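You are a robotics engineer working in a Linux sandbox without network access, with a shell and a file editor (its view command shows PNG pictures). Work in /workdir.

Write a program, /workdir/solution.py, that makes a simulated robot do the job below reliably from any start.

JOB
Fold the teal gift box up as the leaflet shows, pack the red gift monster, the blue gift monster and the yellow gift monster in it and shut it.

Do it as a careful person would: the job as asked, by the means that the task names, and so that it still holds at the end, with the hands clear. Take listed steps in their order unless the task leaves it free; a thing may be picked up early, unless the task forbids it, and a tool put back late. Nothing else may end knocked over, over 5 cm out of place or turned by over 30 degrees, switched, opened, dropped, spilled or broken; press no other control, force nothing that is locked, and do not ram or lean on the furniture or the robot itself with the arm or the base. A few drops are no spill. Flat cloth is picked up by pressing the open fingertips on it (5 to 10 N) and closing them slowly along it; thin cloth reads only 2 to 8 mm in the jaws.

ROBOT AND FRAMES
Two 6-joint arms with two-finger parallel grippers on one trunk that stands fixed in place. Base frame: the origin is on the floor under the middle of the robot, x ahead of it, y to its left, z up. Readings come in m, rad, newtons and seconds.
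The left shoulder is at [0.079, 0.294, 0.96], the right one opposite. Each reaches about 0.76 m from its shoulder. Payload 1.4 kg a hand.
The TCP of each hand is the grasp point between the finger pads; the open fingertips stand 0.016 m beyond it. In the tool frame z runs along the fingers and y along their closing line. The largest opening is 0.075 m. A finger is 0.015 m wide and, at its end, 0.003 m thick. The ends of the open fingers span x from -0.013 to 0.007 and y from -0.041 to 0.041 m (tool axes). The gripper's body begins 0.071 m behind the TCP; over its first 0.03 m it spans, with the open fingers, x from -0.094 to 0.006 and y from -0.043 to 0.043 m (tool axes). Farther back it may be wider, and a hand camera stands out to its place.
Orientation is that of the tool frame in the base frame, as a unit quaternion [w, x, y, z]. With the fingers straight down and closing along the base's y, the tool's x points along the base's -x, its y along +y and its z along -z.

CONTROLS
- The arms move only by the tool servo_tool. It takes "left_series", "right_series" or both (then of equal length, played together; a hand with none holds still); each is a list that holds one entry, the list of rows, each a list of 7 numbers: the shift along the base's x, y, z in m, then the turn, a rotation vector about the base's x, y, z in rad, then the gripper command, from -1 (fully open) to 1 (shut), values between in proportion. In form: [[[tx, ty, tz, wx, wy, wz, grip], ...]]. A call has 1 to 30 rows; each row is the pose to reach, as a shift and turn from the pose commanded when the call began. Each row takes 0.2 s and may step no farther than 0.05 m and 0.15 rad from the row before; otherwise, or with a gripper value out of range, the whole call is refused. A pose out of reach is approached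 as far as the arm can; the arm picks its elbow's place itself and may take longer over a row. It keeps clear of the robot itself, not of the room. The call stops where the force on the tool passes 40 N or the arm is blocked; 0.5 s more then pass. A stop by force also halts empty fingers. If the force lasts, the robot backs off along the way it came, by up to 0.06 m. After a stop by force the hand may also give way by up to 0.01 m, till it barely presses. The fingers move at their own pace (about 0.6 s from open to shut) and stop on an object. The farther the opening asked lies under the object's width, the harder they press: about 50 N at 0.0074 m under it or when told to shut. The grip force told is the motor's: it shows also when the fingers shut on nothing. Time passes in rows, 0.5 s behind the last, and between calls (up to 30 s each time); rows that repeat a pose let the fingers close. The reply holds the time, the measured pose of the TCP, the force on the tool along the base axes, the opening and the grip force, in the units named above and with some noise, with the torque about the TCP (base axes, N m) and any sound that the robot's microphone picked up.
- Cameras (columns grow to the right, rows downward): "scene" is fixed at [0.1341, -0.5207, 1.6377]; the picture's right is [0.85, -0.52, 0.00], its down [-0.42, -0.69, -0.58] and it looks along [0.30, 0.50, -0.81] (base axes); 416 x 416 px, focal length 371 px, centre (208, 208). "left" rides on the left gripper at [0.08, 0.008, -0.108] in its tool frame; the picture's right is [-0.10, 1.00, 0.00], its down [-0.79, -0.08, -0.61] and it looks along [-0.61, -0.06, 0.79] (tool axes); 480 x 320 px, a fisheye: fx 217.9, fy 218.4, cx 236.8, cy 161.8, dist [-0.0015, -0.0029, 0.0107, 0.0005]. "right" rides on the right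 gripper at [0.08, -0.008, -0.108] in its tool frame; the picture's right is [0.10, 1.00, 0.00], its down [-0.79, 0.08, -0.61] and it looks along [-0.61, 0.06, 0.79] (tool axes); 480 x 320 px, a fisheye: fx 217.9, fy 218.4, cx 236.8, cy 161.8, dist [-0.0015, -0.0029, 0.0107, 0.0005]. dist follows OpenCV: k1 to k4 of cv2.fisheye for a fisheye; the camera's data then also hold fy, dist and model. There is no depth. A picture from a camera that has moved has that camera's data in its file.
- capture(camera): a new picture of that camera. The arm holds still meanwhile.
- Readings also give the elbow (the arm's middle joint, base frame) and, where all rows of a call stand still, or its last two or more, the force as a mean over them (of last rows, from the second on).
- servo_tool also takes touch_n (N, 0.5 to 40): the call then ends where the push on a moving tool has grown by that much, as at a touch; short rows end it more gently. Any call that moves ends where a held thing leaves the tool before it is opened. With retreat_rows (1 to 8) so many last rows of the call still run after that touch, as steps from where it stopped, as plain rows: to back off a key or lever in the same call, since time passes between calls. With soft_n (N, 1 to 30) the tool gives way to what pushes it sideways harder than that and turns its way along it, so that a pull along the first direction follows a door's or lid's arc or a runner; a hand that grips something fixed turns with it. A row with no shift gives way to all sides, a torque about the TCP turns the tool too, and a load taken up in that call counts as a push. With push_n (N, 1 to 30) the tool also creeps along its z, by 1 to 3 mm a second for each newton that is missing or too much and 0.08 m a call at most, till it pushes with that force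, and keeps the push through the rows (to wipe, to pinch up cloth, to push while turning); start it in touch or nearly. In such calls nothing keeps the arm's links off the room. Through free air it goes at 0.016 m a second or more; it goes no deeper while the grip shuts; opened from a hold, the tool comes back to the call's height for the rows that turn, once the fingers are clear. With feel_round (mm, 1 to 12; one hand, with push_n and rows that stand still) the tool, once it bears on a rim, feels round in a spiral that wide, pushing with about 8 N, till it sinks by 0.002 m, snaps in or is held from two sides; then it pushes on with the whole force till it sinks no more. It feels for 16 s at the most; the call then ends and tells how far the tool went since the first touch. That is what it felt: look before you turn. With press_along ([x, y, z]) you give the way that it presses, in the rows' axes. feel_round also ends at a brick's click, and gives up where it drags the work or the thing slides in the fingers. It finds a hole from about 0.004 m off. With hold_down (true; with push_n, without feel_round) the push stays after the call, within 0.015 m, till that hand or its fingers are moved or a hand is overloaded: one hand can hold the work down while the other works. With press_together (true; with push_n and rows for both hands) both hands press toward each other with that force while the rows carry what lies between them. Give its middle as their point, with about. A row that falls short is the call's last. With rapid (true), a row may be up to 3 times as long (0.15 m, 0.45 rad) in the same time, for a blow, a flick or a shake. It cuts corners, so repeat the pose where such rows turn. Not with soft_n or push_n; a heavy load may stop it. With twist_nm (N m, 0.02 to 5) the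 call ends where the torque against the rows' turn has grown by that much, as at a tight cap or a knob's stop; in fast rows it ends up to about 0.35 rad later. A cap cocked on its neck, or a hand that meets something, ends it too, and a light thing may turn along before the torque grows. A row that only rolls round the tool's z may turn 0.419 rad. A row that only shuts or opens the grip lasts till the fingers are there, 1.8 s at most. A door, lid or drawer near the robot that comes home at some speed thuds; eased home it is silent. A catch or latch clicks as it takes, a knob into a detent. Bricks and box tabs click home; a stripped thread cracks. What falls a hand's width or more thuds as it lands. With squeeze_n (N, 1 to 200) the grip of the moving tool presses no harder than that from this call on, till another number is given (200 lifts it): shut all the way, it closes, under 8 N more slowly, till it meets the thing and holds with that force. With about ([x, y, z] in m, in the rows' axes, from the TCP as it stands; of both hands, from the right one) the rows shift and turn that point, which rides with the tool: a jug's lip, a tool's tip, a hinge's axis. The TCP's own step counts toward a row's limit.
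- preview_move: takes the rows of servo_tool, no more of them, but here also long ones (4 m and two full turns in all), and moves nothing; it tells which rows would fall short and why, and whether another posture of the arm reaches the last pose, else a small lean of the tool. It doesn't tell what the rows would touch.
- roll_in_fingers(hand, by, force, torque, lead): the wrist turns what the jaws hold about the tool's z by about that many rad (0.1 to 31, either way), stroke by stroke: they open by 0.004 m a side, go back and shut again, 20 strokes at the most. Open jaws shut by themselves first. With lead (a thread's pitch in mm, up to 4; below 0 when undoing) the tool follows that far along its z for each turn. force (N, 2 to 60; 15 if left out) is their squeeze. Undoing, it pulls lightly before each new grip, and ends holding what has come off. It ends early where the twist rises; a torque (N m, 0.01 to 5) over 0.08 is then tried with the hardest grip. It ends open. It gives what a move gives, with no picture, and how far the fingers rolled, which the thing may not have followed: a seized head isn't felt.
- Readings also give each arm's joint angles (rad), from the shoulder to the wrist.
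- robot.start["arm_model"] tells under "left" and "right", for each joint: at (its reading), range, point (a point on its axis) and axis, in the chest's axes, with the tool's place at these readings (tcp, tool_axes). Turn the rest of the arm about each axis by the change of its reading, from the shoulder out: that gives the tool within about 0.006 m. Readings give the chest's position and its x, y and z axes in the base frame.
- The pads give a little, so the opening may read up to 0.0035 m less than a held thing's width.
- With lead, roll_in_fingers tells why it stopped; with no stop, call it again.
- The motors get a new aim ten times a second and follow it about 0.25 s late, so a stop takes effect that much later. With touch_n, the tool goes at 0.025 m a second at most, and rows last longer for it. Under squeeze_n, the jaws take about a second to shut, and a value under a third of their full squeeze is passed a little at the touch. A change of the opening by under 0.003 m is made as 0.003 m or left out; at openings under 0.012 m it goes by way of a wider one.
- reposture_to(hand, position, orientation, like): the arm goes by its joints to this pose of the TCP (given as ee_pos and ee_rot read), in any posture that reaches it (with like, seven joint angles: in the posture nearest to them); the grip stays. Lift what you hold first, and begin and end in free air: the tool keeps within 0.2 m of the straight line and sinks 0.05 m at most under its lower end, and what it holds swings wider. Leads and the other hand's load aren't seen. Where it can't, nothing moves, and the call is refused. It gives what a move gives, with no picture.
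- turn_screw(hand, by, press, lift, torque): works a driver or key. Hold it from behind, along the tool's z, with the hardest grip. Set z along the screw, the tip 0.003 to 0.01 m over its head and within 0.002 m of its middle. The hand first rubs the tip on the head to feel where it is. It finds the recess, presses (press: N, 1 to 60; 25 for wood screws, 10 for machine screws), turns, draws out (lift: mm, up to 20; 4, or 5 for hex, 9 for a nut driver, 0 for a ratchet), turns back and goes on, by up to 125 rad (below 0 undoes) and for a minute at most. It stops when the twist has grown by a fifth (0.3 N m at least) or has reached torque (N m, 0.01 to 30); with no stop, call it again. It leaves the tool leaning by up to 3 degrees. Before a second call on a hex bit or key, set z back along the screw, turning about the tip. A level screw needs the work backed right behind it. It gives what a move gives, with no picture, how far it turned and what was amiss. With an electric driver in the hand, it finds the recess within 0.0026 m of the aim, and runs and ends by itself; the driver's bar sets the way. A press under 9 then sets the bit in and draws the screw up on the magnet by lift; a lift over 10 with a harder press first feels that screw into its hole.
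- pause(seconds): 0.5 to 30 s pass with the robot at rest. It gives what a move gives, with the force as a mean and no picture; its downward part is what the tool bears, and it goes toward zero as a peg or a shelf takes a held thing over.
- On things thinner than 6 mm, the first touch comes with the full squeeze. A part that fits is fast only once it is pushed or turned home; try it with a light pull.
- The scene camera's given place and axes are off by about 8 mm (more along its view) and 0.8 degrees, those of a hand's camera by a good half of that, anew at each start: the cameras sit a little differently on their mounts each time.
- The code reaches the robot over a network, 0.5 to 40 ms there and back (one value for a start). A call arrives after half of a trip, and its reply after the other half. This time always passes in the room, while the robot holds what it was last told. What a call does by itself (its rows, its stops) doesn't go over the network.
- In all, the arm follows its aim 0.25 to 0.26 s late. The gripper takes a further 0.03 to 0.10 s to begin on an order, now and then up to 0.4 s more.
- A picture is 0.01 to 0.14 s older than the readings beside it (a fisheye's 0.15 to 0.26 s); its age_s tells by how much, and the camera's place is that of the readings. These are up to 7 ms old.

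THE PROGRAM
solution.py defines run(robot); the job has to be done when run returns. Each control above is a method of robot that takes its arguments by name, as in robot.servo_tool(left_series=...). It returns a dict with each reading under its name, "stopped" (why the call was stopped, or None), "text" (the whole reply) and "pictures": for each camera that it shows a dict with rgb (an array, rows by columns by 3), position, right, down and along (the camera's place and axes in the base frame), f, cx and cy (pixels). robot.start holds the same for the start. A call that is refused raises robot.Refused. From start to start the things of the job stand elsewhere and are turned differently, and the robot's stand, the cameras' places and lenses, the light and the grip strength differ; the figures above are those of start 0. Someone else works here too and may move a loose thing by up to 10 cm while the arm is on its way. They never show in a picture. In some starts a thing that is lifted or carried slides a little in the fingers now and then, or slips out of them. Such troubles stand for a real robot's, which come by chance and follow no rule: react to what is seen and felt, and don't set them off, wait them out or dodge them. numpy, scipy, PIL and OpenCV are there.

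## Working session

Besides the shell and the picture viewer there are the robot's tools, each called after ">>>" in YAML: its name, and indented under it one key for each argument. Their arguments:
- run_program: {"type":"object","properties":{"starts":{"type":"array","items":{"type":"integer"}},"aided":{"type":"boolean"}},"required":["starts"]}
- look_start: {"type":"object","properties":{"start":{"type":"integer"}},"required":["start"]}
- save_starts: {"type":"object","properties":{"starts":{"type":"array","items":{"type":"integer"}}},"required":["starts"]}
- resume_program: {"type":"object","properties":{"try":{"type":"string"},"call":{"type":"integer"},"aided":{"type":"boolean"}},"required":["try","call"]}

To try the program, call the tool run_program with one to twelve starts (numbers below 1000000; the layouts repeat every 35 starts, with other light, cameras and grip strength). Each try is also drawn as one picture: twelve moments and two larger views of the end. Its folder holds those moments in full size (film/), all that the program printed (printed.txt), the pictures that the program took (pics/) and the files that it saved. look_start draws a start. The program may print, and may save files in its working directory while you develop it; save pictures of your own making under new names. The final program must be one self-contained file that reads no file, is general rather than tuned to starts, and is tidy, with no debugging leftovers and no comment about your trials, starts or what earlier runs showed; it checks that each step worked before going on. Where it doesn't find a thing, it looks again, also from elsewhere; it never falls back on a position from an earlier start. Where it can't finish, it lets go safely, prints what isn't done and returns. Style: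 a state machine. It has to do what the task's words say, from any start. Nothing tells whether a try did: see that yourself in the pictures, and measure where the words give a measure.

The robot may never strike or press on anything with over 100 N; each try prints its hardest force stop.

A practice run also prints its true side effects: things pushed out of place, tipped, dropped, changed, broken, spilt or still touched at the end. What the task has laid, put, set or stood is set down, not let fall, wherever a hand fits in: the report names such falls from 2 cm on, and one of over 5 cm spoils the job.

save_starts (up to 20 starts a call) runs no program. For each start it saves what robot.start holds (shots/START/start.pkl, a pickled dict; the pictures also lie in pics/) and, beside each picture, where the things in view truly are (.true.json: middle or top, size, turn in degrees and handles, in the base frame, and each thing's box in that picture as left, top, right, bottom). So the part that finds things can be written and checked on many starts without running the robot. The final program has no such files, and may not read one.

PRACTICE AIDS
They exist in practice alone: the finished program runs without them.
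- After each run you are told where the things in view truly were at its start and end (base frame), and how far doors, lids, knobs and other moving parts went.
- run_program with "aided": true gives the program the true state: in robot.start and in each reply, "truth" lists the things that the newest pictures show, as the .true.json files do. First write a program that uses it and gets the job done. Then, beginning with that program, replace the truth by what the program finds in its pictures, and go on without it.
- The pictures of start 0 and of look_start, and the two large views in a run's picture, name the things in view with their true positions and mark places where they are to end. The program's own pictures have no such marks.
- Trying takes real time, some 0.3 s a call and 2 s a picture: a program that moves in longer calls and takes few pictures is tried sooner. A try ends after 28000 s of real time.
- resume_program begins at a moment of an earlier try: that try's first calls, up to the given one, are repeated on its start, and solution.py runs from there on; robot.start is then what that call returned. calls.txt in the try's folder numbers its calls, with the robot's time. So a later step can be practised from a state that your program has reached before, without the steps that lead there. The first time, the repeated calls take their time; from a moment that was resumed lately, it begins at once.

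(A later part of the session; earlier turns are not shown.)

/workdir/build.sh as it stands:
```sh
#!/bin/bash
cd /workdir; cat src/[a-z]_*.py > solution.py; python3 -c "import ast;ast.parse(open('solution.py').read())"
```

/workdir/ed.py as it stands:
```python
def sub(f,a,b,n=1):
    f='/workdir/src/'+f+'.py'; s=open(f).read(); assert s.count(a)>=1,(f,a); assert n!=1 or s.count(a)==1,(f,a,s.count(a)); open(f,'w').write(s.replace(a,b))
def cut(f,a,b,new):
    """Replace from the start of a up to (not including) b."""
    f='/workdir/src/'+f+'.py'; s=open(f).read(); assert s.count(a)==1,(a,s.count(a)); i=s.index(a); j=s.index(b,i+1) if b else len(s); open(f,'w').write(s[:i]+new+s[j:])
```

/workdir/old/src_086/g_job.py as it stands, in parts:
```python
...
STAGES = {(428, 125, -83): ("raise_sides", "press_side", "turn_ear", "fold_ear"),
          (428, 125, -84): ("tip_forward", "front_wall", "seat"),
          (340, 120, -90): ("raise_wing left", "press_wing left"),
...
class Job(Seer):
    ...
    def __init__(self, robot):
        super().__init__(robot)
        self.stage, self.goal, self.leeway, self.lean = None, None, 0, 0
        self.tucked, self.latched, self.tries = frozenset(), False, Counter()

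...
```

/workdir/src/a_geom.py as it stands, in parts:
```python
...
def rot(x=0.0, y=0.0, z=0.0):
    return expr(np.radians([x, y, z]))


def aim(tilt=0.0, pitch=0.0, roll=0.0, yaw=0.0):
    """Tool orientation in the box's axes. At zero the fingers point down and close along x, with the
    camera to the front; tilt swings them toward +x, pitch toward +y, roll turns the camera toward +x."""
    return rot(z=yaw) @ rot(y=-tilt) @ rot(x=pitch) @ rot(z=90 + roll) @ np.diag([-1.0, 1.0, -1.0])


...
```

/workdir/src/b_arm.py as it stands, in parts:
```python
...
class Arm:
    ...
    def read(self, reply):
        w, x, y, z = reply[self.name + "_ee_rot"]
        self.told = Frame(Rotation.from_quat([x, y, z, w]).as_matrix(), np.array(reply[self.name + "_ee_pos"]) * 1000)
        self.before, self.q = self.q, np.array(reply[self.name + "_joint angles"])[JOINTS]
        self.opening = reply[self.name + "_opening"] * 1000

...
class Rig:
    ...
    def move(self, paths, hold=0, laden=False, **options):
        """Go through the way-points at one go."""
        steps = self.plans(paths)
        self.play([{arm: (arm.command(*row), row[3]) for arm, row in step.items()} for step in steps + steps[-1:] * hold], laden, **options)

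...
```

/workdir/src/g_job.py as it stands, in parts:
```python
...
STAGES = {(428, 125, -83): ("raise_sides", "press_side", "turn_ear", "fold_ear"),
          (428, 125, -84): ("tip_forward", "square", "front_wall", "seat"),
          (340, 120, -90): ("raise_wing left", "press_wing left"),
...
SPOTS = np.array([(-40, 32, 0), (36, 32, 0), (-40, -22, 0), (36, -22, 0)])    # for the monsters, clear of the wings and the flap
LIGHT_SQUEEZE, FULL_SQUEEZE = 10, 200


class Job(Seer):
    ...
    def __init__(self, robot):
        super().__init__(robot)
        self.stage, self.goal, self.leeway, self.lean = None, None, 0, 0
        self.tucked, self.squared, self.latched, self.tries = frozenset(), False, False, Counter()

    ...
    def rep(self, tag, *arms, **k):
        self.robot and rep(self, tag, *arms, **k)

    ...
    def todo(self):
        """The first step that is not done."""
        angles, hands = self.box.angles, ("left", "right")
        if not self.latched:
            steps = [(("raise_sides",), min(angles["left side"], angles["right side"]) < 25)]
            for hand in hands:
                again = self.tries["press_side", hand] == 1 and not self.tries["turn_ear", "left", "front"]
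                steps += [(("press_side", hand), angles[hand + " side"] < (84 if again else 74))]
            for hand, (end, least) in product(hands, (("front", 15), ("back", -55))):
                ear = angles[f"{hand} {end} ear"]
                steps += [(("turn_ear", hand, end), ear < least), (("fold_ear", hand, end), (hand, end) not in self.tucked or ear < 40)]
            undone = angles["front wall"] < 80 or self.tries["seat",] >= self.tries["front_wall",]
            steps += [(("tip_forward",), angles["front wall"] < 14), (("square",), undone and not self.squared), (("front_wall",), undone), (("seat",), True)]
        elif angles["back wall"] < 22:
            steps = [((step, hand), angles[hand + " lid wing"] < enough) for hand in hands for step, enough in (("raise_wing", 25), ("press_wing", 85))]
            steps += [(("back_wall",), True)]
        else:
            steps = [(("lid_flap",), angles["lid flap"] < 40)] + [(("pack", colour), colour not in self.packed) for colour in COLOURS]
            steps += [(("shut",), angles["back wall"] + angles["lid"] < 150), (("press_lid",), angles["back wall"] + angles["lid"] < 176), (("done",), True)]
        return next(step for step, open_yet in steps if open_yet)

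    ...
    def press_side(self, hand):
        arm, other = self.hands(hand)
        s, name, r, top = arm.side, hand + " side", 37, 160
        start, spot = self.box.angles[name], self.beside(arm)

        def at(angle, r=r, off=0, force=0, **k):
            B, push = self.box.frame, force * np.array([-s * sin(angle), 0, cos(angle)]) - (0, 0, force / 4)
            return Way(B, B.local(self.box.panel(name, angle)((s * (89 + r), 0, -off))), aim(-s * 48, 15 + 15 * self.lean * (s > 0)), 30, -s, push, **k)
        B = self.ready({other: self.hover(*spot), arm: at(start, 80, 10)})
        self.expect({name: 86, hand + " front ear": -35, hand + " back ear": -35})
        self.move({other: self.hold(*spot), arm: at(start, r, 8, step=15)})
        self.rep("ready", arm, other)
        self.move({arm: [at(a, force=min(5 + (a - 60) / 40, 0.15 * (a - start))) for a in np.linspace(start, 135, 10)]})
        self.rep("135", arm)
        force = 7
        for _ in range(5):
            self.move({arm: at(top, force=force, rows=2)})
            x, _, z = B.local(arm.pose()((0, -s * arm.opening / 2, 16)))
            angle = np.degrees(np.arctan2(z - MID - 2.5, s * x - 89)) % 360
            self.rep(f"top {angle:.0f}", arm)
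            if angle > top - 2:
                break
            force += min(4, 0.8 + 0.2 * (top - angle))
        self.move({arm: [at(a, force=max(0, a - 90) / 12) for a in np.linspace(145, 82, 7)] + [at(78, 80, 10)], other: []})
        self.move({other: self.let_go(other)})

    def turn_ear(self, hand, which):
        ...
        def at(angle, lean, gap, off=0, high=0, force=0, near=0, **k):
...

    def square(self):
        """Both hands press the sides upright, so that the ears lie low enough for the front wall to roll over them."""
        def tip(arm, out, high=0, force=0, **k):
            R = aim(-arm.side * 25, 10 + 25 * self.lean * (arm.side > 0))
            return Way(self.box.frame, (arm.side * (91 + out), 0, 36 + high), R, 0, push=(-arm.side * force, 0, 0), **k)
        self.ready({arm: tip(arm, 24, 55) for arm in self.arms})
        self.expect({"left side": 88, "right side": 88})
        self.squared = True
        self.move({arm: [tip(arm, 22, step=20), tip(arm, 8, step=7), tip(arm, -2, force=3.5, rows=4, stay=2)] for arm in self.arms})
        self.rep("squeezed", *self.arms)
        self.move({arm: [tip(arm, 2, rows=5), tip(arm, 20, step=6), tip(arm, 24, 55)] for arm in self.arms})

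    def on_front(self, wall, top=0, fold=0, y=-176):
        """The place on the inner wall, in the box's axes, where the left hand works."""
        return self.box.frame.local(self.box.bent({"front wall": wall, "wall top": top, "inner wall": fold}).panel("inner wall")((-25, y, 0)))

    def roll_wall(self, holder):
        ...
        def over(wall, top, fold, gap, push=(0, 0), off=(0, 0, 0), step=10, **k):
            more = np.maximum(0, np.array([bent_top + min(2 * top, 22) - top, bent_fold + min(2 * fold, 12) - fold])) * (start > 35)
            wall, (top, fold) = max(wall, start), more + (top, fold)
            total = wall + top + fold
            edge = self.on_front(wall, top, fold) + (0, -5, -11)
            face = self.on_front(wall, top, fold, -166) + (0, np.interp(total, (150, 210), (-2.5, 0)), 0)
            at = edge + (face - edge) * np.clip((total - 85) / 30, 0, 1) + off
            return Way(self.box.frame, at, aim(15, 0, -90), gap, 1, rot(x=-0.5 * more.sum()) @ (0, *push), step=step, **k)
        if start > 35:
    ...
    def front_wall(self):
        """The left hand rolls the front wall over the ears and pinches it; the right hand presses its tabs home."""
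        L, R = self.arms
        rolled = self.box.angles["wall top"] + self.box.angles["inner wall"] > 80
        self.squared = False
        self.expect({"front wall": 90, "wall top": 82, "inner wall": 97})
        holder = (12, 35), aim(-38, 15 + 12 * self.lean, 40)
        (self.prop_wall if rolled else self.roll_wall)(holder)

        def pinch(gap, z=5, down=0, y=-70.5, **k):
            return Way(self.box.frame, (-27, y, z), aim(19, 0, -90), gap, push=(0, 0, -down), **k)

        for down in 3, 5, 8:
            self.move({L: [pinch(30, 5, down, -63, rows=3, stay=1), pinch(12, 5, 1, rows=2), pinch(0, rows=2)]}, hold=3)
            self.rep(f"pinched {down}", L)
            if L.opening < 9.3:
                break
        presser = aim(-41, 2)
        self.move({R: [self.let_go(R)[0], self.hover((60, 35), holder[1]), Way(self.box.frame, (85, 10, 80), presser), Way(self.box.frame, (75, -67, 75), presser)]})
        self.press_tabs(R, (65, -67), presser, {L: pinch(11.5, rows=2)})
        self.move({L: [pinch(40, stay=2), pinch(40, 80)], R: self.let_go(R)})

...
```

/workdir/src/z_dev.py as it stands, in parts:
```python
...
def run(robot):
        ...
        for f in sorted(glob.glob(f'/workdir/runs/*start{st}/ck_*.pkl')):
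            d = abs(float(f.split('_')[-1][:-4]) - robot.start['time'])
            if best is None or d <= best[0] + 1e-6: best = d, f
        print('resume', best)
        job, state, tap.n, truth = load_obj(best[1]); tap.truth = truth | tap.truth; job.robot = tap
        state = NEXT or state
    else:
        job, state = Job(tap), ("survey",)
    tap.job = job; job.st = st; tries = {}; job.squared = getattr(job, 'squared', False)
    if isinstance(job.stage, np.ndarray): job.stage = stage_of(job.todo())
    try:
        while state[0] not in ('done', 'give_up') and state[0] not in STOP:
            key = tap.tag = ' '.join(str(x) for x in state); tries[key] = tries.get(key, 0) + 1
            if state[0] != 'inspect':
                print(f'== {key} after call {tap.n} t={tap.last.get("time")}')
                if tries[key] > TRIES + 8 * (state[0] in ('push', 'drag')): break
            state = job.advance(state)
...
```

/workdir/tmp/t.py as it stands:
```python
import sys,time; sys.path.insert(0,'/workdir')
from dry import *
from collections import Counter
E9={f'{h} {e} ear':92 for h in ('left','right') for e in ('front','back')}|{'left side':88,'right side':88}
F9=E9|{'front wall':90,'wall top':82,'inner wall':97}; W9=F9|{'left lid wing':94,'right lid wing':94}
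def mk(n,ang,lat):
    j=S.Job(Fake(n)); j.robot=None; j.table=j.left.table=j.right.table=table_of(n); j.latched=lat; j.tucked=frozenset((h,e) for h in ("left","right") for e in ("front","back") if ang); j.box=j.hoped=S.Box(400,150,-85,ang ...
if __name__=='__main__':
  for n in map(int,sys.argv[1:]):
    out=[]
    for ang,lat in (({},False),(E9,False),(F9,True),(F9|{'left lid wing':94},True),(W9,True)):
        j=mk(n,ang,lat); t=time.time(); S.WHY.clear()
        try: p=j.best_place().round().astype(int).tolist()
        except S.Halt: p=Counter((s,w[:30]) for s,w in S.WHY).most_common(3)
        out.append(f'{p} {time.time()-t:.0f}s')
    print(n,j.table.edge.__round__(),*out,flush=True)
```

```bash
cd /workdir; cat > tmp/ck.py <<'E'
import glob,re,sys
def ang(l,k):
    m=re.search(r' '+k+r'=(-?\d+)',l); return m[1] if m else '-'
for d in sorted(glob.glob('/workdir/runs/'+(sys.argv[1] if len(sys.argv)>1 else '0[78][0-9]')+'_*')):
    try: txt=open(d+'/out.txt').read()
    except: continue
    for b in txt.split('\n== '):
        if not b.startswith(('front_wall','seat','== front_wall')): continue
        s=''
        for l in b.split('\n'):
            t=[x.split() for x in re.findall(r'tip\(([^)]*)\)',l)]
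            if 'pinched' in l: s+=f" pin{t[0][1]} {ang(l,'WT')}/{ang(l,'IW')}"
            if 'above' in l: s+=' |'
            if re.search(r'press \d',l): s+=f" R{t[0][1]},{t[0][2]} L{t[-1][1]} {ang(l,'WT')}"
            if 'click' in l: s+=' CC'
        if '|' in s: print(d[-11:],s)
E
python3 tmp/ck.py | tail -32; cat tmp/fw.py | head -20
```

```text
082_start12  pin-68 70/110 | CC R-68,8 L-70 85
/084_start3  pin-67 71/109 | CC R-68,11 L-71 84
/084_start7  pin-68 70/111 | R-69,10 L-74 70 R-68,10 L-74 70 R-70,9 L-76 70
/084_start9  pin-67 69/111 | CC R-68,9 L-68 84
/085_start0  pin-66 71/110 | CC R-65,52 L-66 83
085_start14  pin-67 72/108 | CC R-67,50 L-68 82
085_start26  pin-68 75/105 | CC R-68,54 L-69 82
/085_start7  pin-68 73/108 | CC R-74,49 L-69 84
086_start37  pin-71 69/111 | R-70,54 L-70 69 R-71,53 L-71 69 | R-62,55 L-70 69 R-63,54 L-70 70 | R-74,54 L-71 70 R-74,53 L-71 70
086_start37  pin-63 60/120 | R-64,54 L-68 73 CC R-64,53 L-68 80
086_start40  pin-68 72/108 | CC R-70,51 L-69 83
086_start43  pin-68 75/105 | CC R-68,52 L-69 84
086_start46  pin-66 70/110 | CC R-72,54 L-68 84
086_start66  pin-66 71/109 | CC R-69,52 L-67 82
088_start53  pin-68 59/120 | R-67,54 L-68 61 R-67,51 L-69 69 | R-69,54 L-69 68 R-70,52 L-69 70 | R-74,53 L-69 70 R-75,52 L-69 70
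import sys,pickle,numpy as np,glob
for spec in sys.argv[1:]:
    run,a,b=spec.split(':'); log=pickle.load(open(glob.glob(f'/workdir/runs/{run}/log.pkl')[0],'rb'))
    for e in log:
        if int(a)<=e['n']<=int(b) and e['call']!='capture':
            t=e['truth']; f,w,i=[t[n]['now'] for n in ('front wall','wall top','inner wall')]
            A=np.radians([f,f+w,f+w+i]); L=np.array([49.5,6.5,49]); r=e['r']
            print(e['n'],f,w,i,'tab y %.1f z %.1f'%(-74-L@np.cos(A),1.5+L@np.sin(A)),'open',r['left_opening'],'ff',r['left_finger_force'],r['left_wrist_force'],r.get('heard',''))
    print()
```

```bash
cd /workdir; cat > tmp/e1.py <<'E'
import sys; sys.path.insert(0,'/workdir')
from ed import *
sub('g_job','''("tip_forward", "square", "front_wall", "seat")''','''("tip_forward", "front_wall", "seat")''')
sub('g_job','''(("square",), undone and not self.squared), ''','')
sub('g_job','''self.tucked, self.squared, self.latched, self.tries = frozenset(), False, False, Counter()''','''self.tucked, self.latched, self.tries = frozenset(), False, Counter()''')
cut('g_job','    def square(self):','    def on_front(','')
sub('g_job','        self.squared = False\n','')
sub('z_dev',"; job.squared = getattr(job, 'squared', False)","")
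sub('g_job','rot(x=-0.5 * more.sum())','rot(x=-more.sum() / 4)')
sub('g_job','holder = (12, 35), aim(-38','holder = (12, 46 if rolled else 36), aim(-38')
sub('g_job','''            force += min(4, 0.8 + 0.2 * (top - angle))
''','''            force += min(4, 0.8 + 0.2 * (top - angle))
        self.move({arm: at(top, force=force + 3, rows=3, stay=CREASING)})
        self.rep("held", arm)
''')
sub('g_job','''LIGHT_SQUEEZE, FULL_SQUEEZE = 10, 200
''','''LIGHT_SQUEEZE, FULL_SQUEEZE = 10, 200
CREASING = 12    # rows for which a side is held down; a crease sets with time
''')
E
python3 tmp/e1.py && sh build.sh && cd tmp && python3 t.py 31
```

```text
31 190 [428, 130, -73] 5s [428, 115, -74] 3s [340, 125, -90] 1s [340, 130, -90] 1s [400, 55, -10] 8s
```

>>> run_program:
  starts: [45,48,50,51,52,54,55,56]
  aided: true

```text
start 45: the program ran to its end; ended at 413 s after 269 calls; force stops 0; side effects: none; picture: runs/089_start45/film.png
truly, at the start (base frame, m): teal gift box middle [0.414, 0.123, 0.741], turned -71.0 degrees; gift monster middle [0.399, -0.228, 0.76], turned -77.0 degrees; teal gift box inside top [0.415, 0.123, 0.743], turned -71.0 degrees; gift monster middle [0.479, -0.21, 0.759], turned -77.0 degrees; gift monster middle [0.556, -0.192, 0.76], turned -77.0 degrees; teal gift box front wall middle [0.32, 0.09, 0.741], turned to -0.0 degrees (shut 90.0, open 0.0); teal gift box wall top middle [0.294, 0.081, 0.741], turned to -0.0 degrees (shut 90.0, open 0.0); teal gift box inner wall middle [0.268, 0.072, 0.741], turned to 0.0 degrees (shut 90.0, open 0.0); teal gift box right front ear middle [0.357, -0.017, 0.741], turned to -0.0 degrees (shut 90.0, open 0.0); teal gift box left front ear middle [0.282, 0.197, 0.741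], turned to -0.0 degrees (shut 90.0, open 0.0); teal gift box right side middle [0.451, 0.015, 0.741], turned to 0.0 degrees (shut 90.0, open 0.0); gift tray middle [0.478, -0.21, 0.745], turned -77.0 degrees; teal gift box left side middle [0.376, 0.23, 0.741], turned to 0.0 degrees (shut 90.0, open 0.0); teal gift box back wall middle [0.507, 0.155, 0.741], turned to -0.0 degrees (shut 90.0, open 0.0); teal gift box right back ear middle [0.544, 0.048, 0.741], turned to 0.0 degrees (shut 90.0, open 0.0); teal gift box left back ear middle [0.469, 0.262, 0.741], turned to 0.0 degrees (shut 90.0, open 0.0)
truly, at the end (base frame, m): teal gift box middle [0.329, 0.129, 0.742], turned -89.0 degrees; gift monster middle [0.399, -0.228, 0.76], turned -77.0 degrees; teal gift box inside top [0.331, 0.129, 0.743], turned -89.0 degrees; gift monster middle [0.479, -0.21, 0.759], turned -77.0 degrees; gift monster middle [0.556, -0.192, 0.76], turned -77.0 degrees; teal gift box right side middle [0.332, 0.041, 0.766], turned to 91.5 degrees (shut 90.0, open 0.0); teal gift box left side middle [0.327, 0.217, 0.766], turned to 91.6 degrees (shut 90.0, open 0.0); teal gift box right back ear middle [0.401, 0.07, 0.765], turned to 91.1 degrees (shut 90.0, open 0.0); teal gift box left back ear middle [0.398, 0.191, 0.765], turned to 91.5 degrees (shut 90.0, open 0.0); teal gift box wall top middle [0.258, 0.127, 0.791], turned to 83.0 degrees (shut 90.0, open 0.0); teal gift box inner wall middle [0.262, 0.127, 0.767], turned to 96.1 degrees (shut 90.0, open 0.0); teal gift box front wall middle [0.255, 0.127, 0.766], turned to 89.5 degrees (shut 90.0, open 0.0); teal gift box back wall middle [0.428, 0.131, 0.742], turned to -0.1 degrees (shut 90.0, open 0.0); teal gift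 box left lid wing middle [0.522, 0.231, 0.755], turned to 44.7 degrees (shut 90.0, open 0.0); teal gift box right lid wing middle [0.527, 0.031, 0.742], turned to 1.1 degrees (shut 90.0, open 0.0); teal gift box lid middle [0.522, 0.134, 0.741], turned to 0.1 degrees (shut 90.0, open 0.0)
truly, parts that move: teal gift box front wall turns from 90 (shut) to 0 (open) degrees: -0 at the start, -0 to 90.7 on the way, 89.5 at the end; teal gift box wall top turns from 90 (shut) to 0 (open) degrees: -0 at the start, -0 to 98.3 on the way, 83 at the end; teal gift box inner wall turns from 90 (shut) to 0 (open) degrees: 0 at the start, 0 to 109.8 on the way, 96.1 at the end; teal gift box right front ear turns from 90 (shut) to 0 (open) degrees: -0 at the start, -74.7 to 172 on the way, 89.6 at the end; teal gift box left front ear turns from 90 (shut) to 0 (open) degrees: -0 at the start, -78.9 to 172 on the way, 89.6 at the end; teal gift box right side turns from 90 (shut) to 0 (open) degrees: 0 at the start, -0.1 to 159.8 on the way, 91.5 at the end; teal gift box left side turns from 90 (shut) to 0 (open) degrees: 0 at the start, -2.8 to 161.5 on the way, 91.6 at the end; teal gift box back wall turns from 90 (shut) to 0 (open) degrees: -0 at the start, -1.8 to 3.4 on the way, -0.1 at the end

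start 48: the program ran to its end; ended at 605 s after 372 calls; force stops 0; side effects: none; picture: runs/089_start48/film.png
truly, at the start (base frame, m): teal gift box middle [0.441, 0.059, 0.741], turned -70.0 degrees; gift monster middle [0.573, -0.158, 0.76], turned -166.0 degrees; teal gift box inside top [0.442, 0.059, 0.743], turned -70.0 degrees; gift monster middle [0.593, -0.237, 0.759], turned -166.0 degrees; gift monster middle [0.613, -0.314, 0.76], turned -166.0 degrees; teal gift box inner wall middle [0.296, 0.005, 0.741], turned to -0.0 degrees (shut 90.0, open 0.0); teal gift box wall top middle [0.322, 0.015, 0.741], turned to -0.0 degrees (shut 90.0, open 0.0); teal gift box front wall middle [0.348, 0.025, 0.741], turned to -0.0 degrees (shut 90.0, open 0.0); teal gift box left front ear middle [0.308, 0.131, 0.741], turned to -0.0 degrees (shut 90.0, open 0.0); teal gift box right front ear middle [0.386, -0.082, 0.741], turned to -0.0 degrees (shut 90.0, open 0.0); teal gift box left side middle [0.401, 0.165, 0.741], turned to 0.0 degrees (shut 90.0, open 0.0); teal gift box right side middle [0.48, -0.048, 0.741], turned to 0.0 degrees (shut 90.0, open 0.0); teal gift box back wall middle [0.533, 0.093, 0.741], turned to -0.0 degrees (shut 90.0, open 0.0); gift tray middle [0.593, -0.236, 0.745], turned -166.0 degrees; teal gift box left back ear middle [0.494, 0.199, 0.741], turned to 0.0 degrees (shut 90.0, open 0.0); teal gift box right back ear middle [0.572, -0.014, 0.741], turned to 0.0 degrees (shut 90.0, open 0.0)
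truly, at the end (base frame, m): teal gift box wall top middle [0.415, -0.023, 0.791], turned to 85.6 degrees (shut 90.0, open 0.0); teal gift box front wall middle [0.415, -0.027, 0.766], turned to 89.4 degrees (shut 90.0, open 0.0); teal gift box inner wall middle [0.416, -0.02, 0.767], turned to 93.6 degrees (shut 90.0, open 0.0); teal gift box back wall middle [0.425, 0.123, 0.766], turned to 87.6 degrees (shut 90.0, open 0.0); teal gift box lid middle [0.421, 0.055, 0.787], turned to 95.1 degrees (shut 90.0, open 0.0); teal gift box left side middle [0.331, 0.054, 0.766], turned to 89.7 degrees (shut 90.0, open 0.0); teal gift box left lid wing middle [0.338, 0.058, 0.769], turned to 95.1 degrees (shut 90.0, open 0.0); teal gift box right side middle [0.508, 0.042, 0.766], turned to 91.5 degrees (shut 90.0, open 0.0); gift tray middle [0.594, -0.236, 0.745], turned -166.0 degrees
truly, parts that move: teal gift box inner wall turns from 90 (shut) to 0 (open) degrees: -0 at the start, -0 to 106.9 on the way, 93.6 at the end; teal gift box wall top turns from 90 (shut) to 0 (open) degrees: -0 at the start, -0 to 98.1 on the way, 85.6 at the end; teal gift box front wall turns from 90 (shut) to 0 (open) degrees: -0 at the start, -0 to 90.7 on the way, 89.4 at the end; teal gift box left front ear turns from 90 (shut) to 0 (open) degrees: -0 at the start, -78.8 to 172 on the way, 89.6 at the end; teal gift box right front ear turns from 90 (shut) to 0 (open) degrees: -0 at the start, -26.7 to 172 on the way, 89.6 at the end; teal gift box left side turns from 90 (shut) to 0 (open) degrees: 0 at the start, -2.8 to 161 on the way, 89.7 at the end; teal gift box right side turns from 90 (shut) to 0 (open) degrees: 0 at the start, -0.1 to 145.9 on the way, 91.5 at the end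; teal gift box back wall turns from 90 (shut) to 0 (open) degrees: -0 at the start, -1.8 to 90.5 on the way, 87.6 at the end

start 50: the program ran to its end; ended at 558 s after 340 calls; force stops 0; side effects: none; picture: runs/089_start50/film.png
truly, at the start (base frame, m): teal gift box middle [0.329, 0.015, 0.741], turned -14.0 degrees; gift monster middle [0.328, -0.256, 0.76], turned -69.0 degrees; teal gift box inside top [0.329, 0.016, 0.743], turned -14.0 degrees; gift monster middle [0.403, -0.227, 0.759], turned -69.0 degrees; gift monster middle [0.478, -0.198, 0.76], turned -69.0 degrees; teal gift box left side middle [0.218, 0.042, 0.741], turned to -0.0 degrees (shut 90.0, open 0.0); teal gift box front wall middle [0.305, -0.081, 0.741], turned to -0.0 degrees (shut 90.0, open 0.0); teal gift box back wall middle [0.352, 0.11, 0.741], turned to -0.0 degrees (shut 90.0, open 0.0); teal gift box left front ear middle [0.194, -0.055, 0.741], turned to -0.0 degrees (shut 90.0, open 0.0); teal gift box left back ear middle [0.242, 0.137, 0.741], turned to 0.0 degrees (shut 90.0, open 0.0); teal gift box wall top middle [0.298, -0.108, 0.741], turned to -0.0 degrees (shut 90.0, open 0.0); teal gift box inner wall middle [0.291, -0.135, 0.741], turned to -0.0 degrees (shut 90.0, open 0.0); teal gift box right side middle [0.439, -0.013, 0.741], turned to 0.0 degrees (shut 90.0, open 0.0); teal gift box right front ear middle [0.415, -0.11, 0.741], turned to -0.0 degrees (shut 90.0, open 0.0); teal gift box right back ear middle [0.462, 0.083, 0.741], turned to 0.0 degrees (shut 90.0, open 0.0); teal gift box lid middle [0.375, 0.201, 0.741], turned to 0.0 degrees (shut 90.0, open 0.0)
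truly, at the end (base frame, m): teal gift box middle [0.347, 0.102, 0.742], turned -84.0 degrees; gift monster middle [0.328, -0.256, 0.76], turned -69.0 degrees; teal gift box inside top [0.348, 0.102, 0.743], turned -84.0 degrees; gift monster middle [0.403, -0.227, 0.759], turned -69.0 degrees; gift monster middle [0.478, -0.198, 0.76], turned -69.0 degrees; teal gift box right side middle [0.356, 0.014, 0.766], turned to 90.9 degrees (shut 90.0, open 0.0); teal gift box left side middle [0.337, 0.189, 0.766], turned to 91.6 degrees (shut 90.0, open 0.0); teal gift box wall top middle [0.276, 0.094, 0.791], turned to 84.1 degrees (shut 90.0, open 0.0); teal gift box right back ear middle [0.423, 0.049, 0.766], turned to 90.8 degrees (shut 90.0, open 0.0); teal gift box left back ear middle [0.411, 0.17, 0.765], turned to 88.4 degrees (shut 90.0, open 0.0); teal gift box inner wall middle [0.28, 0.094, 0.767], turned to 95.0 degrees (shut 90.0, open 0.0); teal gift box front wall middle [0.273, 0.093, 0.766], turned to 89.5 degrees (shut 90.0, open 0.0); teal gift box left lid wing middle [0.53, 0.22, 0.754], turned to 44.2 degrees (shut 90.0, open 0.0); teal gift box back wall middle [0.445, 0.112, 0.742], turned to -0.0 degrees (shut 90.0, open 0.0); gift tray middle [0.403, -0.227, 0.745], turned -69.0 degrees; teal gift box right lid wing middle [0.552, 0.021, 0.742], turned to 1.4 degrees (shut 90.0, open 0.0)
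truly, parts that move: teal gift box left side turns from 90 (shut) to 0 (open) degrees: -0 at the start, -2.7 to 161.2 on the way, 91.6 at the end; teal gift box front wall turns from 90 (shut) to 0 (open) degrees: -0 at the start, -0 to 90.7 on the way, 89.5 at the end; teal gift box back wall turns from 90 (shut) to 0 (open) degrees: -0 at the start, -2.6 to 3.4 on the way, -0 at the end; teal gift box left front ear turns from 90 (shut) to 0 (open) degrees: -0 at the start, -78.9 to 172 on the way, 89.6 at the end; teal gift box left back ear turns from 90 (shut) to 0 (open) degrees: 0 at the start, -78.8 to 172.1 on the way, 88.4 at the end; teal gift box wall top turns from 90 (shut) to 0 (open) degrees: -0 at the start, -0.1 to 98.2 on the way, 84.1 at the end; teal gift box inner wall turns from 90 (shut) to 0 (open) degrees: -0 at the start, -0 to 111.1 on the way, 95 at the end; teal gift box right side turns from 90 (shut) to 0 (open) degrees: 0 at the start, -0.1 to 160.9 on the way, 90.9 at the end

start 51: the program ran to its end; ended at 630 s after 399 calls; force stops 0; side effects: none; picture: runs/089_start51/film.png
truly, at the start (base frame, m): teal gift box middle [0.355, 0.197, 0.741], turned -159.0 degrees; gift monster middle [0.262, -0.147, 0.76], turned -105.0 degrees; teal gift box inside top [0.356, 0.196, 0.743], turned -159.0 degrees; gift monster middle [0.341, -0.168, 0.759], turned -105.0 degrees; gift monster middle [0.418, -0.189, 0.76], turned -105.0 degrees; teal gift box right back ear middle [0.284, 0.065, 0.741], turned to 0.0 degrees (shut 90.0, open 0.0); teal gift box back wall middle [0.391, 0.105, 0.741], turned to -0.0 degrees (shut 90.0, open 0.0); teal gift box right side middle [0.249, 0.157, 0.741],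 turned to 0.0 degrees (shut 90.0, open 0.0); teal gift box right lid wing middle [0.329, -0.022, 0.741], turned to 0.0 degrees (shut 90.0, open 0.0); teal gift box lid middle [0.424, 0.018, 0.741], turned to 0.0 degrees (shut 90.0, open 0.0); gift tray middle [0.34, -0.168, 0.745], turned -105.0 degrees; teal gift box left back ear middle [0.496, 0.146, 0.741], turned to 0.0 degrees (shut 90.0, open 0.0); teal gift box right front ear middle [0.214, 0.25, 0.741], turned to -0.0 degrees (shut 90.0, open 0.0); teal gift box front wall middle [0.32, 0.29, 0.741], turned to -0.0 degrees (shut 90.0, open 0.0); teal gift box left side middle [0.462, 0.238, 0.741], turned to 0.0 degrees (shut 90.0, open 0.0); teal gift box left lid wing middle [0.521, 0.052, 0.741], turned to 0.0 degrees (shut 90.0, open 0.0)
truly, at the end (base frame, m): teal gift box middle [0.437, 0.056, 0.741], turned -2.0 degrees; gift monster middle [0.398, 0.106, 0.759], turned -109.0 degrees; teal gift box inside top [0.437, 0.057, 0.743], turned -2.0 degrees; gift monster middle [0.477, 0.088, 0.758], turned -105.0 degrees; gift monster middle [0.396, 0.049, 0.759], turned -11.0 degrees; teal gift box lid flap middle [0.444, 0.295, 0.849], turned to 60.8 degrees (shut 90.0, open 0.0); teal gift box left lid wing middle [0.359, 0.23, 0.815], turned to 95.3 degrees (shut 90.0, open 0.0); teal gift box lid middle [0.442, 0.234, 0.797], turned to -0.5 degrees (shut 90.0, open 0.0); teal gift box wall top middle [0.435, -0.015, 0.791], turned to 83.3 degrees (shut 90.0, open 0.0); teal gift box right lid wing middle [0.525, 0.226, 0.815], turned to 94.1 degrees (shut 90.0, open 0.0); teal gift box front wall middle [0.435, -0.019, 0.766], turned to 89.5 degrees (shut 90.0, open 0.0); teal gift box inner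 wall middle [0.435, -0.011, 0.767], turned to 95.8 degrees (shut 90.0, open 0.0); teal gift box left side middle [0.347, 0.058, 0.766], turned to 88.7 degrees (shut 90.0, open 0.0); teal gift box left back ear middle [0.377, 0.131, 0.767], turned to 84.7 degrees (shut 90.0, open 0.0); teal gift box back wall middle [0.44, 0.152, 0.753], turned to 28.4 degrees (shut 90.0, open 0.0); teal gift box right back ear middle [0.5, 0.125, 0.765], turned to 90.3 degrees (shut 90.0, open 0.0)
truly, parts that move: teal gift box right back ear turns from 90 (shut) to 0 (open) degrees: 0 at the start, -77 to 172.1 on the way, 90.3 at the end; teal gift box back wall turns from 90 (shut) to 0 (open) degrees: -0 at the start, -1.9 to 82.5 on the way, 28.4 at the end; teal gift box right side turns from 90 (shut) to 0 (open) degrees: 0 at the start, -0.1 to 160.5 on the way, 91.5 at the end; teal gift box right lid wing turns from 90 (shut) to 0 (open) degrees: 0 at the start, -0.1 to 172 on the way, 94.1 at the end; teal gift box lid turns from 90 (shut) to 0 (open) degrees: 0 at the start, -0.5 to 1.7 on the way, -0.5 at the end; teal gift box left back ear turns from 90 (shut) to 0 (open) degrees: 0 at the start, -78.2 to 172 on the way, 84.7 at the end; teal gift box right front ear turns from 90 (shut) to 0 (open) degrees: -0 at the start, -77 to 172 on the way, 89.6 at the end; teal gift box front wall turns from 90 (shut) to 0 (open) degrees: -0 at the start, -0.1 to 90.6 on the way, 89.5 at the end

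start 52: the program ran to its end; ended at 574 s after 346 calls; force stops 0; side effects: none; picture: runs/089_start52/film.png
truly, at the start (base frame, m): teal gift box middle [0.428, 0.101, 0.741], turned -87.0 degrees; gift monster middle [0.471, -0.133, 0.76], turned -122.0 degrees; teal gift box inside top [0.43, 0.101, 0.743], turned -87.0 degrees; gift monster middle [0.54, -0.176, 0.759], turned -122.0 degrees; gift monster middle [0.608, -0.218, 0.76], turned -122.0 degrees; teal gift box front wall middle [0.33, 0.095, 0.741], turned to -0.0 degrees (shut 90.0, open 0.0); teal gift box wall top middle [0.302, 0.094, 0.741], turned to -0.0 degrees (shut 90.0, open 0.0); teal gift box inner wall middle [0.275, 0.092, 0.741], turned to -0.0 degrees (shut 90.0, open 0.0); teal gift box right front ear middle [0.335, -0.018, 0.741], turned to -0.0 degrees (shut 90.0, open 0.0); teal gift box left front ear middle [0.322, 0.208, 0.741], turned to -0.0 degrees (shut 90.0, open 0.0); teal gift box right side middle [0.435, -0.013, 0.741], turned to 0.0 degrees (shut 90.0, open 0.0); teal gift box left side middle [0.422, 0.214, 0.741], turned to 0.0 degrees (shut 90.0, open 0.0); gift tray middle [0.539, -0.176, 0.745], turned -122.0 degrees; teal gift box back wall middle [0.527, 0.107, 0.741], turned to -0.0 degrees (shut 90.0, open 0.0); teal gift box right back ear middle [0.533, -0.007, 0.741], turned to 0.0 degrees (shut 90.0, open 0.0); teal gift box left back ear middle [0.52, 0.22, 0.741], turned to 0.0 degrees (shut 90.0, open 0.0)
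truly, at the end (base frame, m): teal gift box wall top middle [0.425, -0.024, 0.791], turned to 83.9 degrees (shut 90.0, open 0.0); teal gift box front wall middle [0.425, -0.027, 0.766], turned to 89.4 degrees (shut 90.0, open 0.0); teal gift box inner wall middle [0.425, -0.02, 0.767], turned to 95.2 degrees (shut 90.0, open 0.0); teal gift box back wall middle [0.429, 0.122, 0.766], turned to 87.6 degrees (shut 90.0, open 0.0); teal gift box lid middle [0.427, 0.054, 0.787], turned to 95.1 degrees (shut 90.0, open 0.0); teal gift box left side middle [0.338, 0.05, 0.766], turned to 89.8 degrees (shut 90.0, open 0.0); teal gift box left lid wing middle [0.344, 0.054, 0.769], turned to 94.8 degrees (shut 90.0, open 0.0); teal gift box right side middle [0.515, 0.045, 0.766], turned to 91.5 degrees (shut 90.0, open 0.0); gift tray middle [0.539, -0.176, 0.745], turned -122.0 degrees
truly, parts that move: teal gift box front wall turns from 90 (shut) to 0 (open) degrees: -0 at the start, -0 to 90.7 on the way, 89.4 at the end; teal gift box wall top turns from 90 (shut) to 0 (open) degrees: -0 at the start, -0 to 98.4 on the way, 83.9 at the end; teal gift box inner wall turns from 90 (shut) to 0 (open) degrees: -0 at the start, -0 to 110.3 on the way, 95.2 at the end; teal gift box right front ear turns from 90 (shut) to 0 (open) degrees: -0 at the start, -77.6 to 172 on the way, 89.6 at the end; teal gift box left front ear turns from 90 (shut) to 0 (open) degrees: -0 at the start, -78.8 to 172 on the way, 89.6 at the end; teal gift box right side turns from 90 (shut) to 0 (open) degrees: 0 at the start, -0.1 to 160.6 on the way, 91.5 at the end; teal gift box left side turns from 90 (shut) to 0 (open) degrees: 0 at the start, -2.9 to 161.1 on the way, 89.8 at the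 end; teal gift box back wall turns from 90 (shut) to 0 (open) degrees: -0 at the start, -2.1 to 90.5 on the way, 87.6 at the end

start 54: the program ran to its end; ended at 677 s after 408 calls; force stops 1, the hardest at 40 N; side effects: none; picture: runs/089_start54/film.png
truly, at the start (base frame, m): teal gift box middle [0.479, 0.207, 0.741], turned 20.0 degrees; gift monster middle [0.583, -0.051, 0.76], turned 109.0 degrees; teal gift box inside top [0.478, 0.209, 0.743], turned 20.0 degrees; gift monster middle [0.506, -0.077, 0.759], turned 109.0 degrees; gift monster middle [0.431, -0.103, 0.76], turned 109.0 degrees; teal gift box left back ear middle [0.339, 0.261, 0.741], turned to 0.0 degrees (shut 90.0, open 0.0); teal gift box left side middle [0.372, 0.169, 0.741], turned to 0.0 degrees (shut 90.0, open 0.0); teal gift box left lid wing middle [0.316, 0.356, 0.741], turned to 0.0 degrees (shut 90.0, open 0.0); teal gift box back wall middle [0.446, 0.3, 0.741], turned to -0.0 degrees (shut 90.0, open 0.0); teal gift box left front ear middle [0.406, 0.075, 0.741], turned to -0.0 degrees (shut 90.0, open 0.0); teal gift box lid middle [0.414, 0.388, 0.741], turned to 0.0 degrees (shut 90.0, open 0.0); gift tray middle [0.507, -0.077, 0.745], turned 109.0 degrees; teal gift box front wall middle [0.513, 0.114, 0.741], turned to -0.0 degrees (shut 90.0, open 0.0); teal gift box wall top middle [0.522, 0.088, 0.741], turned to -0.0 degrees (shut 90.0, open 0.0); teal gift box right back ear middle [0.552, 0.338, 0.741], turned to 0.0 degrees (shut 90.0, open 0.0); teal gift box lid flap middle [0.384, 0.472, 0.741], turned to 0.0 degrees (shut 90.0, open 0.0)
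truly, at the end (base frame, m): teal gift box wall top middle [0.413, -0.01, 0.791], turned to 87.2 degrees (shut 90.0, open 0.0); teal gift box front wall middle [0.413, -0.013, 0.766], turned to 89.4 degrees (shut 90.0, open 0.0); teal gift box inner wall middle [0.413, -0.006, 0.767], turned to 91.9 degrees (shut 90.0, open 0.0); teal gift box back wall middle [0.415, 0.136, 0.766], turned to 87.6 degrees (shut 90.0, open 0.0); teal gift box lid middle [0.414, 0.068, 0.787], turned to 95.1 degrees (shut 90.0, open 0.0); teal gift box left side middle [0.325, 0.062, 0.766], turned to 90.6 degrees (shut 90.0, open 0.0); teal gift box left lid wing middle [0.331, 0.067, 0.769], turned to 95.5 degrees (shut 90.0, open 0.0); gift tray middle [0.507, -0.077, 0.745], turned 109.0 degrees; teal gift box right side middle [0.502, 0.06, 0.766], turned to 91.5 degrees (shut 90.0, open 0.0); orange jumper middle [0.613, -0.387, 0.769], its own corners (two of the hem, then the upper outer ends) [[0.719, -0.394, 0.744], [0.515, -0.457, 0.743], [0.559, -0.398, 0.743], [0.61, -0.336, 0.743]], the middle of its top edge [0.644, -0.441, 0.741], 17% lying open
truly, parts that move: teal gift box left back ear turns from 90 (shut) to 0 (open) degrees: 0 at the start, -78.9 to 172.1 on the way, 89.5 at the end; teal gift box left side turns from 90 (shut) to 0 (open) degrees: 0 at the start, -2.7 to 161.4 on the way, 90.6 at the end; teal gift box left lid wing turns from 90 (shut) to 0 (open) degrees: 0 at the start, 0 to 172 on the way, 95.5 at the end; teal gift box back wall turns from 90 (shut) to 0 (open) degrees: -0 at the start, -4 to 90.5 on the way, 87.6 at the end; teal gift box left front ear turns from 90 (shut) to 0 (open) degrees: -0 at the start, -78.9 to 172 on the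 way, 89.6 at the end; teal gift box lid turns from 90 (shut) to 0 (open) degrees: 0 at the start, -0.3 to 95.1 on the way, 95.1 at the end; teal gift box front wall turns from 90 (shut) to 0 (open) degrees: -0 at the start, -0 to 90.7 on the way, 89.4 at the end; teal gift box wall top turns from 90 (shut) to 0 (open) degrees: -0 at the start, -0 to 98.5 on the way, 87.2 at the end

start 55: the program ran to its end; ended at 633 s after 396 calls; force stops 1, the hardest at 40 N; side effects: none; picture: runs/089_start55/film.png
truly, at the start (base frame, m): teal gift box middle [0.46, 0.11, 0.741], turned -117.0 degrees; gift monster middle [0.466, -0.161, 0.76], turned -110.0 degrees; teal gift box inside top [0.461, 0.109, 0.743], turned -117.0 degrees; gift monster middle [0.542, -0.19, 0.759], turned -110.0 degrees; gift monster middle [0.617, -0.217, 0.76], turned -110.0 degrees; teal gift box right front ear middle [0.319, 0.054, 0.741], turned to -0.0 degrees (shut 90.0, open 0.0); teal gift box front wall middle [0.372, 0.155, 0.741], turned to -0.0 degrees (shut 90.0, open 0.0); teal gift box wall top middle [0.347, 0.167, 0.741], turned to -0.0 degrees (shut 90.0, open 0.0); teal gift box right side middle [0.409, 0.009, 0.741], turned to 0.0 degrees (shut 90.0, open 0.0); teal gift box inner wall middle [0.322, 0.18, 0.741], turned to 0.0 degrees (shut 90.0, open 0.0); teal gift box right back ear middle [0.496, -0.035, 0.741], turned to 0.0 degrees (shut 90.0, open 0.0); teal gift box left front ear middle [0.422, 0.257, 0.741], turned to -0.0 degrees (shut 90.0, open 0.0); teal gift box back wall middle [0.548, 0.066, 0.741], turned to -0.0 degrees (shut 90.0, open 0.0); teal gift box left side middle [0.511, 0.212, 0.741], turned to 0.0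 degrees (shut 90.0, open 0.0); teal gift box left back ear middle [0.599, 0.167, 0.741], turned to 0.0 degrees (shut 90.0, open 0.0); teal gift box right lid wing middle [0.588, -0.07, 0.741], turned to 0.0 degrees (shut 90.0, open 0.0)
truly, at the end (base frame, m): teal gift box wall top middle [0.376, -0.016, 0.791], turned to 84.0 degrees (shut 90.0, open 0.0); teal gift box front wall middle [0.375, -0.019, 0.766], turned to 89.5 degrees (shut 90.0, open 0.0); teal gift box inner wall middle [0.377, -0.012, 0.767], turned to 95.1 degrees (shut 90.0, open 0.0); teal gift box back wall middle [0.416, 0.125, 0.766], turned to 87.6 degrees (shut 90.0, open 0.0); teal gift box lid middle [0.397, 0.059, 0.787], turned to 95.1 degrees (shut 90.0, open 0.0); teal gift box left lid wing middle [0.317, 0.08, 0.769], turned to 94.4 degrees (shut 90.0, open 0.0); teal gift box left side middle [0.31, 0.077, 0.766], turned to 91.0 degrees (shut 90.0, open 0.0); teal gift box right side middle [0.48, 0.028, 0.766], turned to 91.4 degrees (shut 90.0, open 0.0); gift tray middle [0.541, -0.189, 0.745], turned -110.0 degrees
truly, parts that move: teal gift box right front ear turns from 90 (shut) to 0 (open) degrees: -0 at the start, -27.9 to 172 on the way, 89.6 at the end; teal gift box front wall turns from 90 (shut) to 0 (open) degrees: -0 at the start, -0 to 90.9 on the way, 89.5 at the end; teal gift box wall top turns from 90 (shut) to 0 (open) degrees: -0 at the start, -0 to 98.4 on the way, 84 at the end; teal gift box right side turns from 90 (shut) to 0 (open) degrees: 0 at the start, -0.1 to 146.7 on the way, 91.4 at the end; teal gift box inner wall turns from 90 (shut) to 0 (open) degrees: 0 at the start, 0 to 108.6 on the way, 95.1 at the end; teal gift box right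 back ear turns from 90 (shut) to 0 (open) degrees: 0 at the start, -27.9 to 172 on the way, 89.5 at the end; teal gift box left front ear turns from 90 (shut) to 0 (open) degrees: -0 at the start, -78.8 to 172 on the way, 89.6 at the end; teal gift box back wall turns from 90 (shut) to 0 (open) degrees: -0 at the start, -1.8 to 90.5 on the way, 87.6 at the end

start 56: the program ran to its end; ended at 43 s after 45 calls; force stops 0; side effects: none; picture: runs/089_start56/film.png
truly, at the start (base frame, m): teal gift box middle [0.341, 0.238, 0.741], turned 5.0 degrees; gift monster middle [0.494, -0.134, 0.76], turned 71.0 degrees; teal gift box inside top [0.34, 0.24, 0.743], turned 5.0 degrees; gift monster middle [0.417, -0.109, 0.759], turned 72.0 degrees; gift monster middle [0.341, -0.084, 0.76], turned 72.0 degrees; teal gift box front wall middle [0.349, 0.14, 0.741], turned to -0.0 degrees (shut 90.0, open 0.0); teal gift box wall top middle [0.352, 0.112, 0.741], turned to -0.0 degrees (shut 90.0, open 0.0); teal gift box inner wall middle [0.354, 0.085, 0.741], turned to -0.0 degrees (shut 90.0, open 0.0); teal gift box right side middle [0.454, 0.249, 0.741], turned to 0.0 degrees (shut 90.0, open 0.0); teal gift box left side middle [0.227, 0.228, 0.741], turned to 0.0 degrees (shut 90.0, open 0.0); teal gift box right front ear middle [0.463, 0.149, 0.741], turned to -0.0 degrees (shut 90.0, open 0.0); teal gift box left front ear middle [0.236, 0.129, 0.741], turned to -0.0 degrees (shut 90.0, open 0.0); teal gift box back wall middle [0.332, 0.337, 0.741], turned to -0.0 degrees (shut 90.0, open 0.0); teal gift box right back ear middle [0.445, 0.346, 0.741], turned to 0.0 degrees (shut 90.0, open 0.0); teal gift box left back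 ear middle [0.219, 0.326, 0.741], turned to 0.0 degrees (shut 90.0, open 0.0); teal gift box lid middle [0.323, 0.43, 0.741], turned to 0.0 degrees (shut 90.0, open 0.0)
truly, at the end (base frame, m): teal gift box middle [0.341, 0.238, 0.741], turned 5.0 degrees; gift monster middle [0.494, -0.134, 0.76], turned 71.0 degrees; teal gift box inside top [0.34, 0.24, 0.743], turned 5.0 degrees; gift monster middle [0.417, -0.109, 0.759], turned 72.0 degrees; gift monster middle [0.341, -0.084, 0.76], turned 72.0 degrees; teal gift box left back ear middle [0.219, 0.326, 0.741], turned to 0.0 degrees (shut 90.0, open 0.0); teal gift box back wall middle [0.332, 0.337, 0.741], turned to -0.0 degrees (shut 90.0, open 0.0); teal gift box left front ear middle [0.236, 0.129, 0.741], turned to -0.0 degrees (shut 90.0, open 0.0); teal gift box left side middle [0.227, 0.228, 0.741], turned to 0.0 degrees (shut 90.0, open 0.0); teal gift box inner wall middle [0.354, 0.085, 0.741], turned to -0.0 degrees (shut 90.0, open 0.0); teal gift box left lid wing middle [0.22, 0.424, 0.741], turned to 0.0 degrees (shut 90.0, open 0.0); teal gift box wall top middle [0.352, 0.112, 0.741], turned to -0.0 degrees (shut 90.0, open 0.0); teal gift box lid middle [0.323, 0.43, 0.741], turned to 0.0 degrees (shut 90.0, open 0.0); teal gift box front wall middle [0.349, 0.14, 0.741], turned to -0.0 degrees (shut 90.0, open 0.0); teal gift box right back ear middle [0.445, 0.346, 0.741], turned to 0.0 degrees (shut 90.0, open 0.0); teal gift box right side middle [0.454, 0.249, 0.741], turned to 0.0 degrees (shut 90.0, open 0.0)
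truly, parts that move: teal gift box front wall turns from 90 (shut) to 0 (open) degrees: -0 at the start, -0 to -0 on the way, -0 at the end; teal gift box wall top turns from 90 (shut) to 0 (open) degrees: -0 at the start, -0 to -0 on the way, -0 at the end; teal gift box inner wall turns from 90 (shut) to 0 (open) degrees: -0 at the start, -0 to -0 on the way, -0 at the end; teal gift box right side turns from 90 (shut) to 0 (open) degrees: 0 at the start, 0 to 0 on the way, 0 at the end; teal gift box left side turns from 90 (shut) to 0 (open) degrees: 0 at the start, 0 to 0 on the way, 0 at the end; teal gift box right front ear turns from 90 (shut) to 0 (open) degrees: -0 at the start, -0 to -0 on the way, -0 at the end; teal gift box left front ear turns from 90 (shut) to 0 (open) degrees: -0 at the start, -0 to -0 on the way, -0 at the end; teal gift box back wall turns from 90 (shut) to 0 (open) degrees: -0 at the start, -0 to -0 on the way, -0 at the end
```

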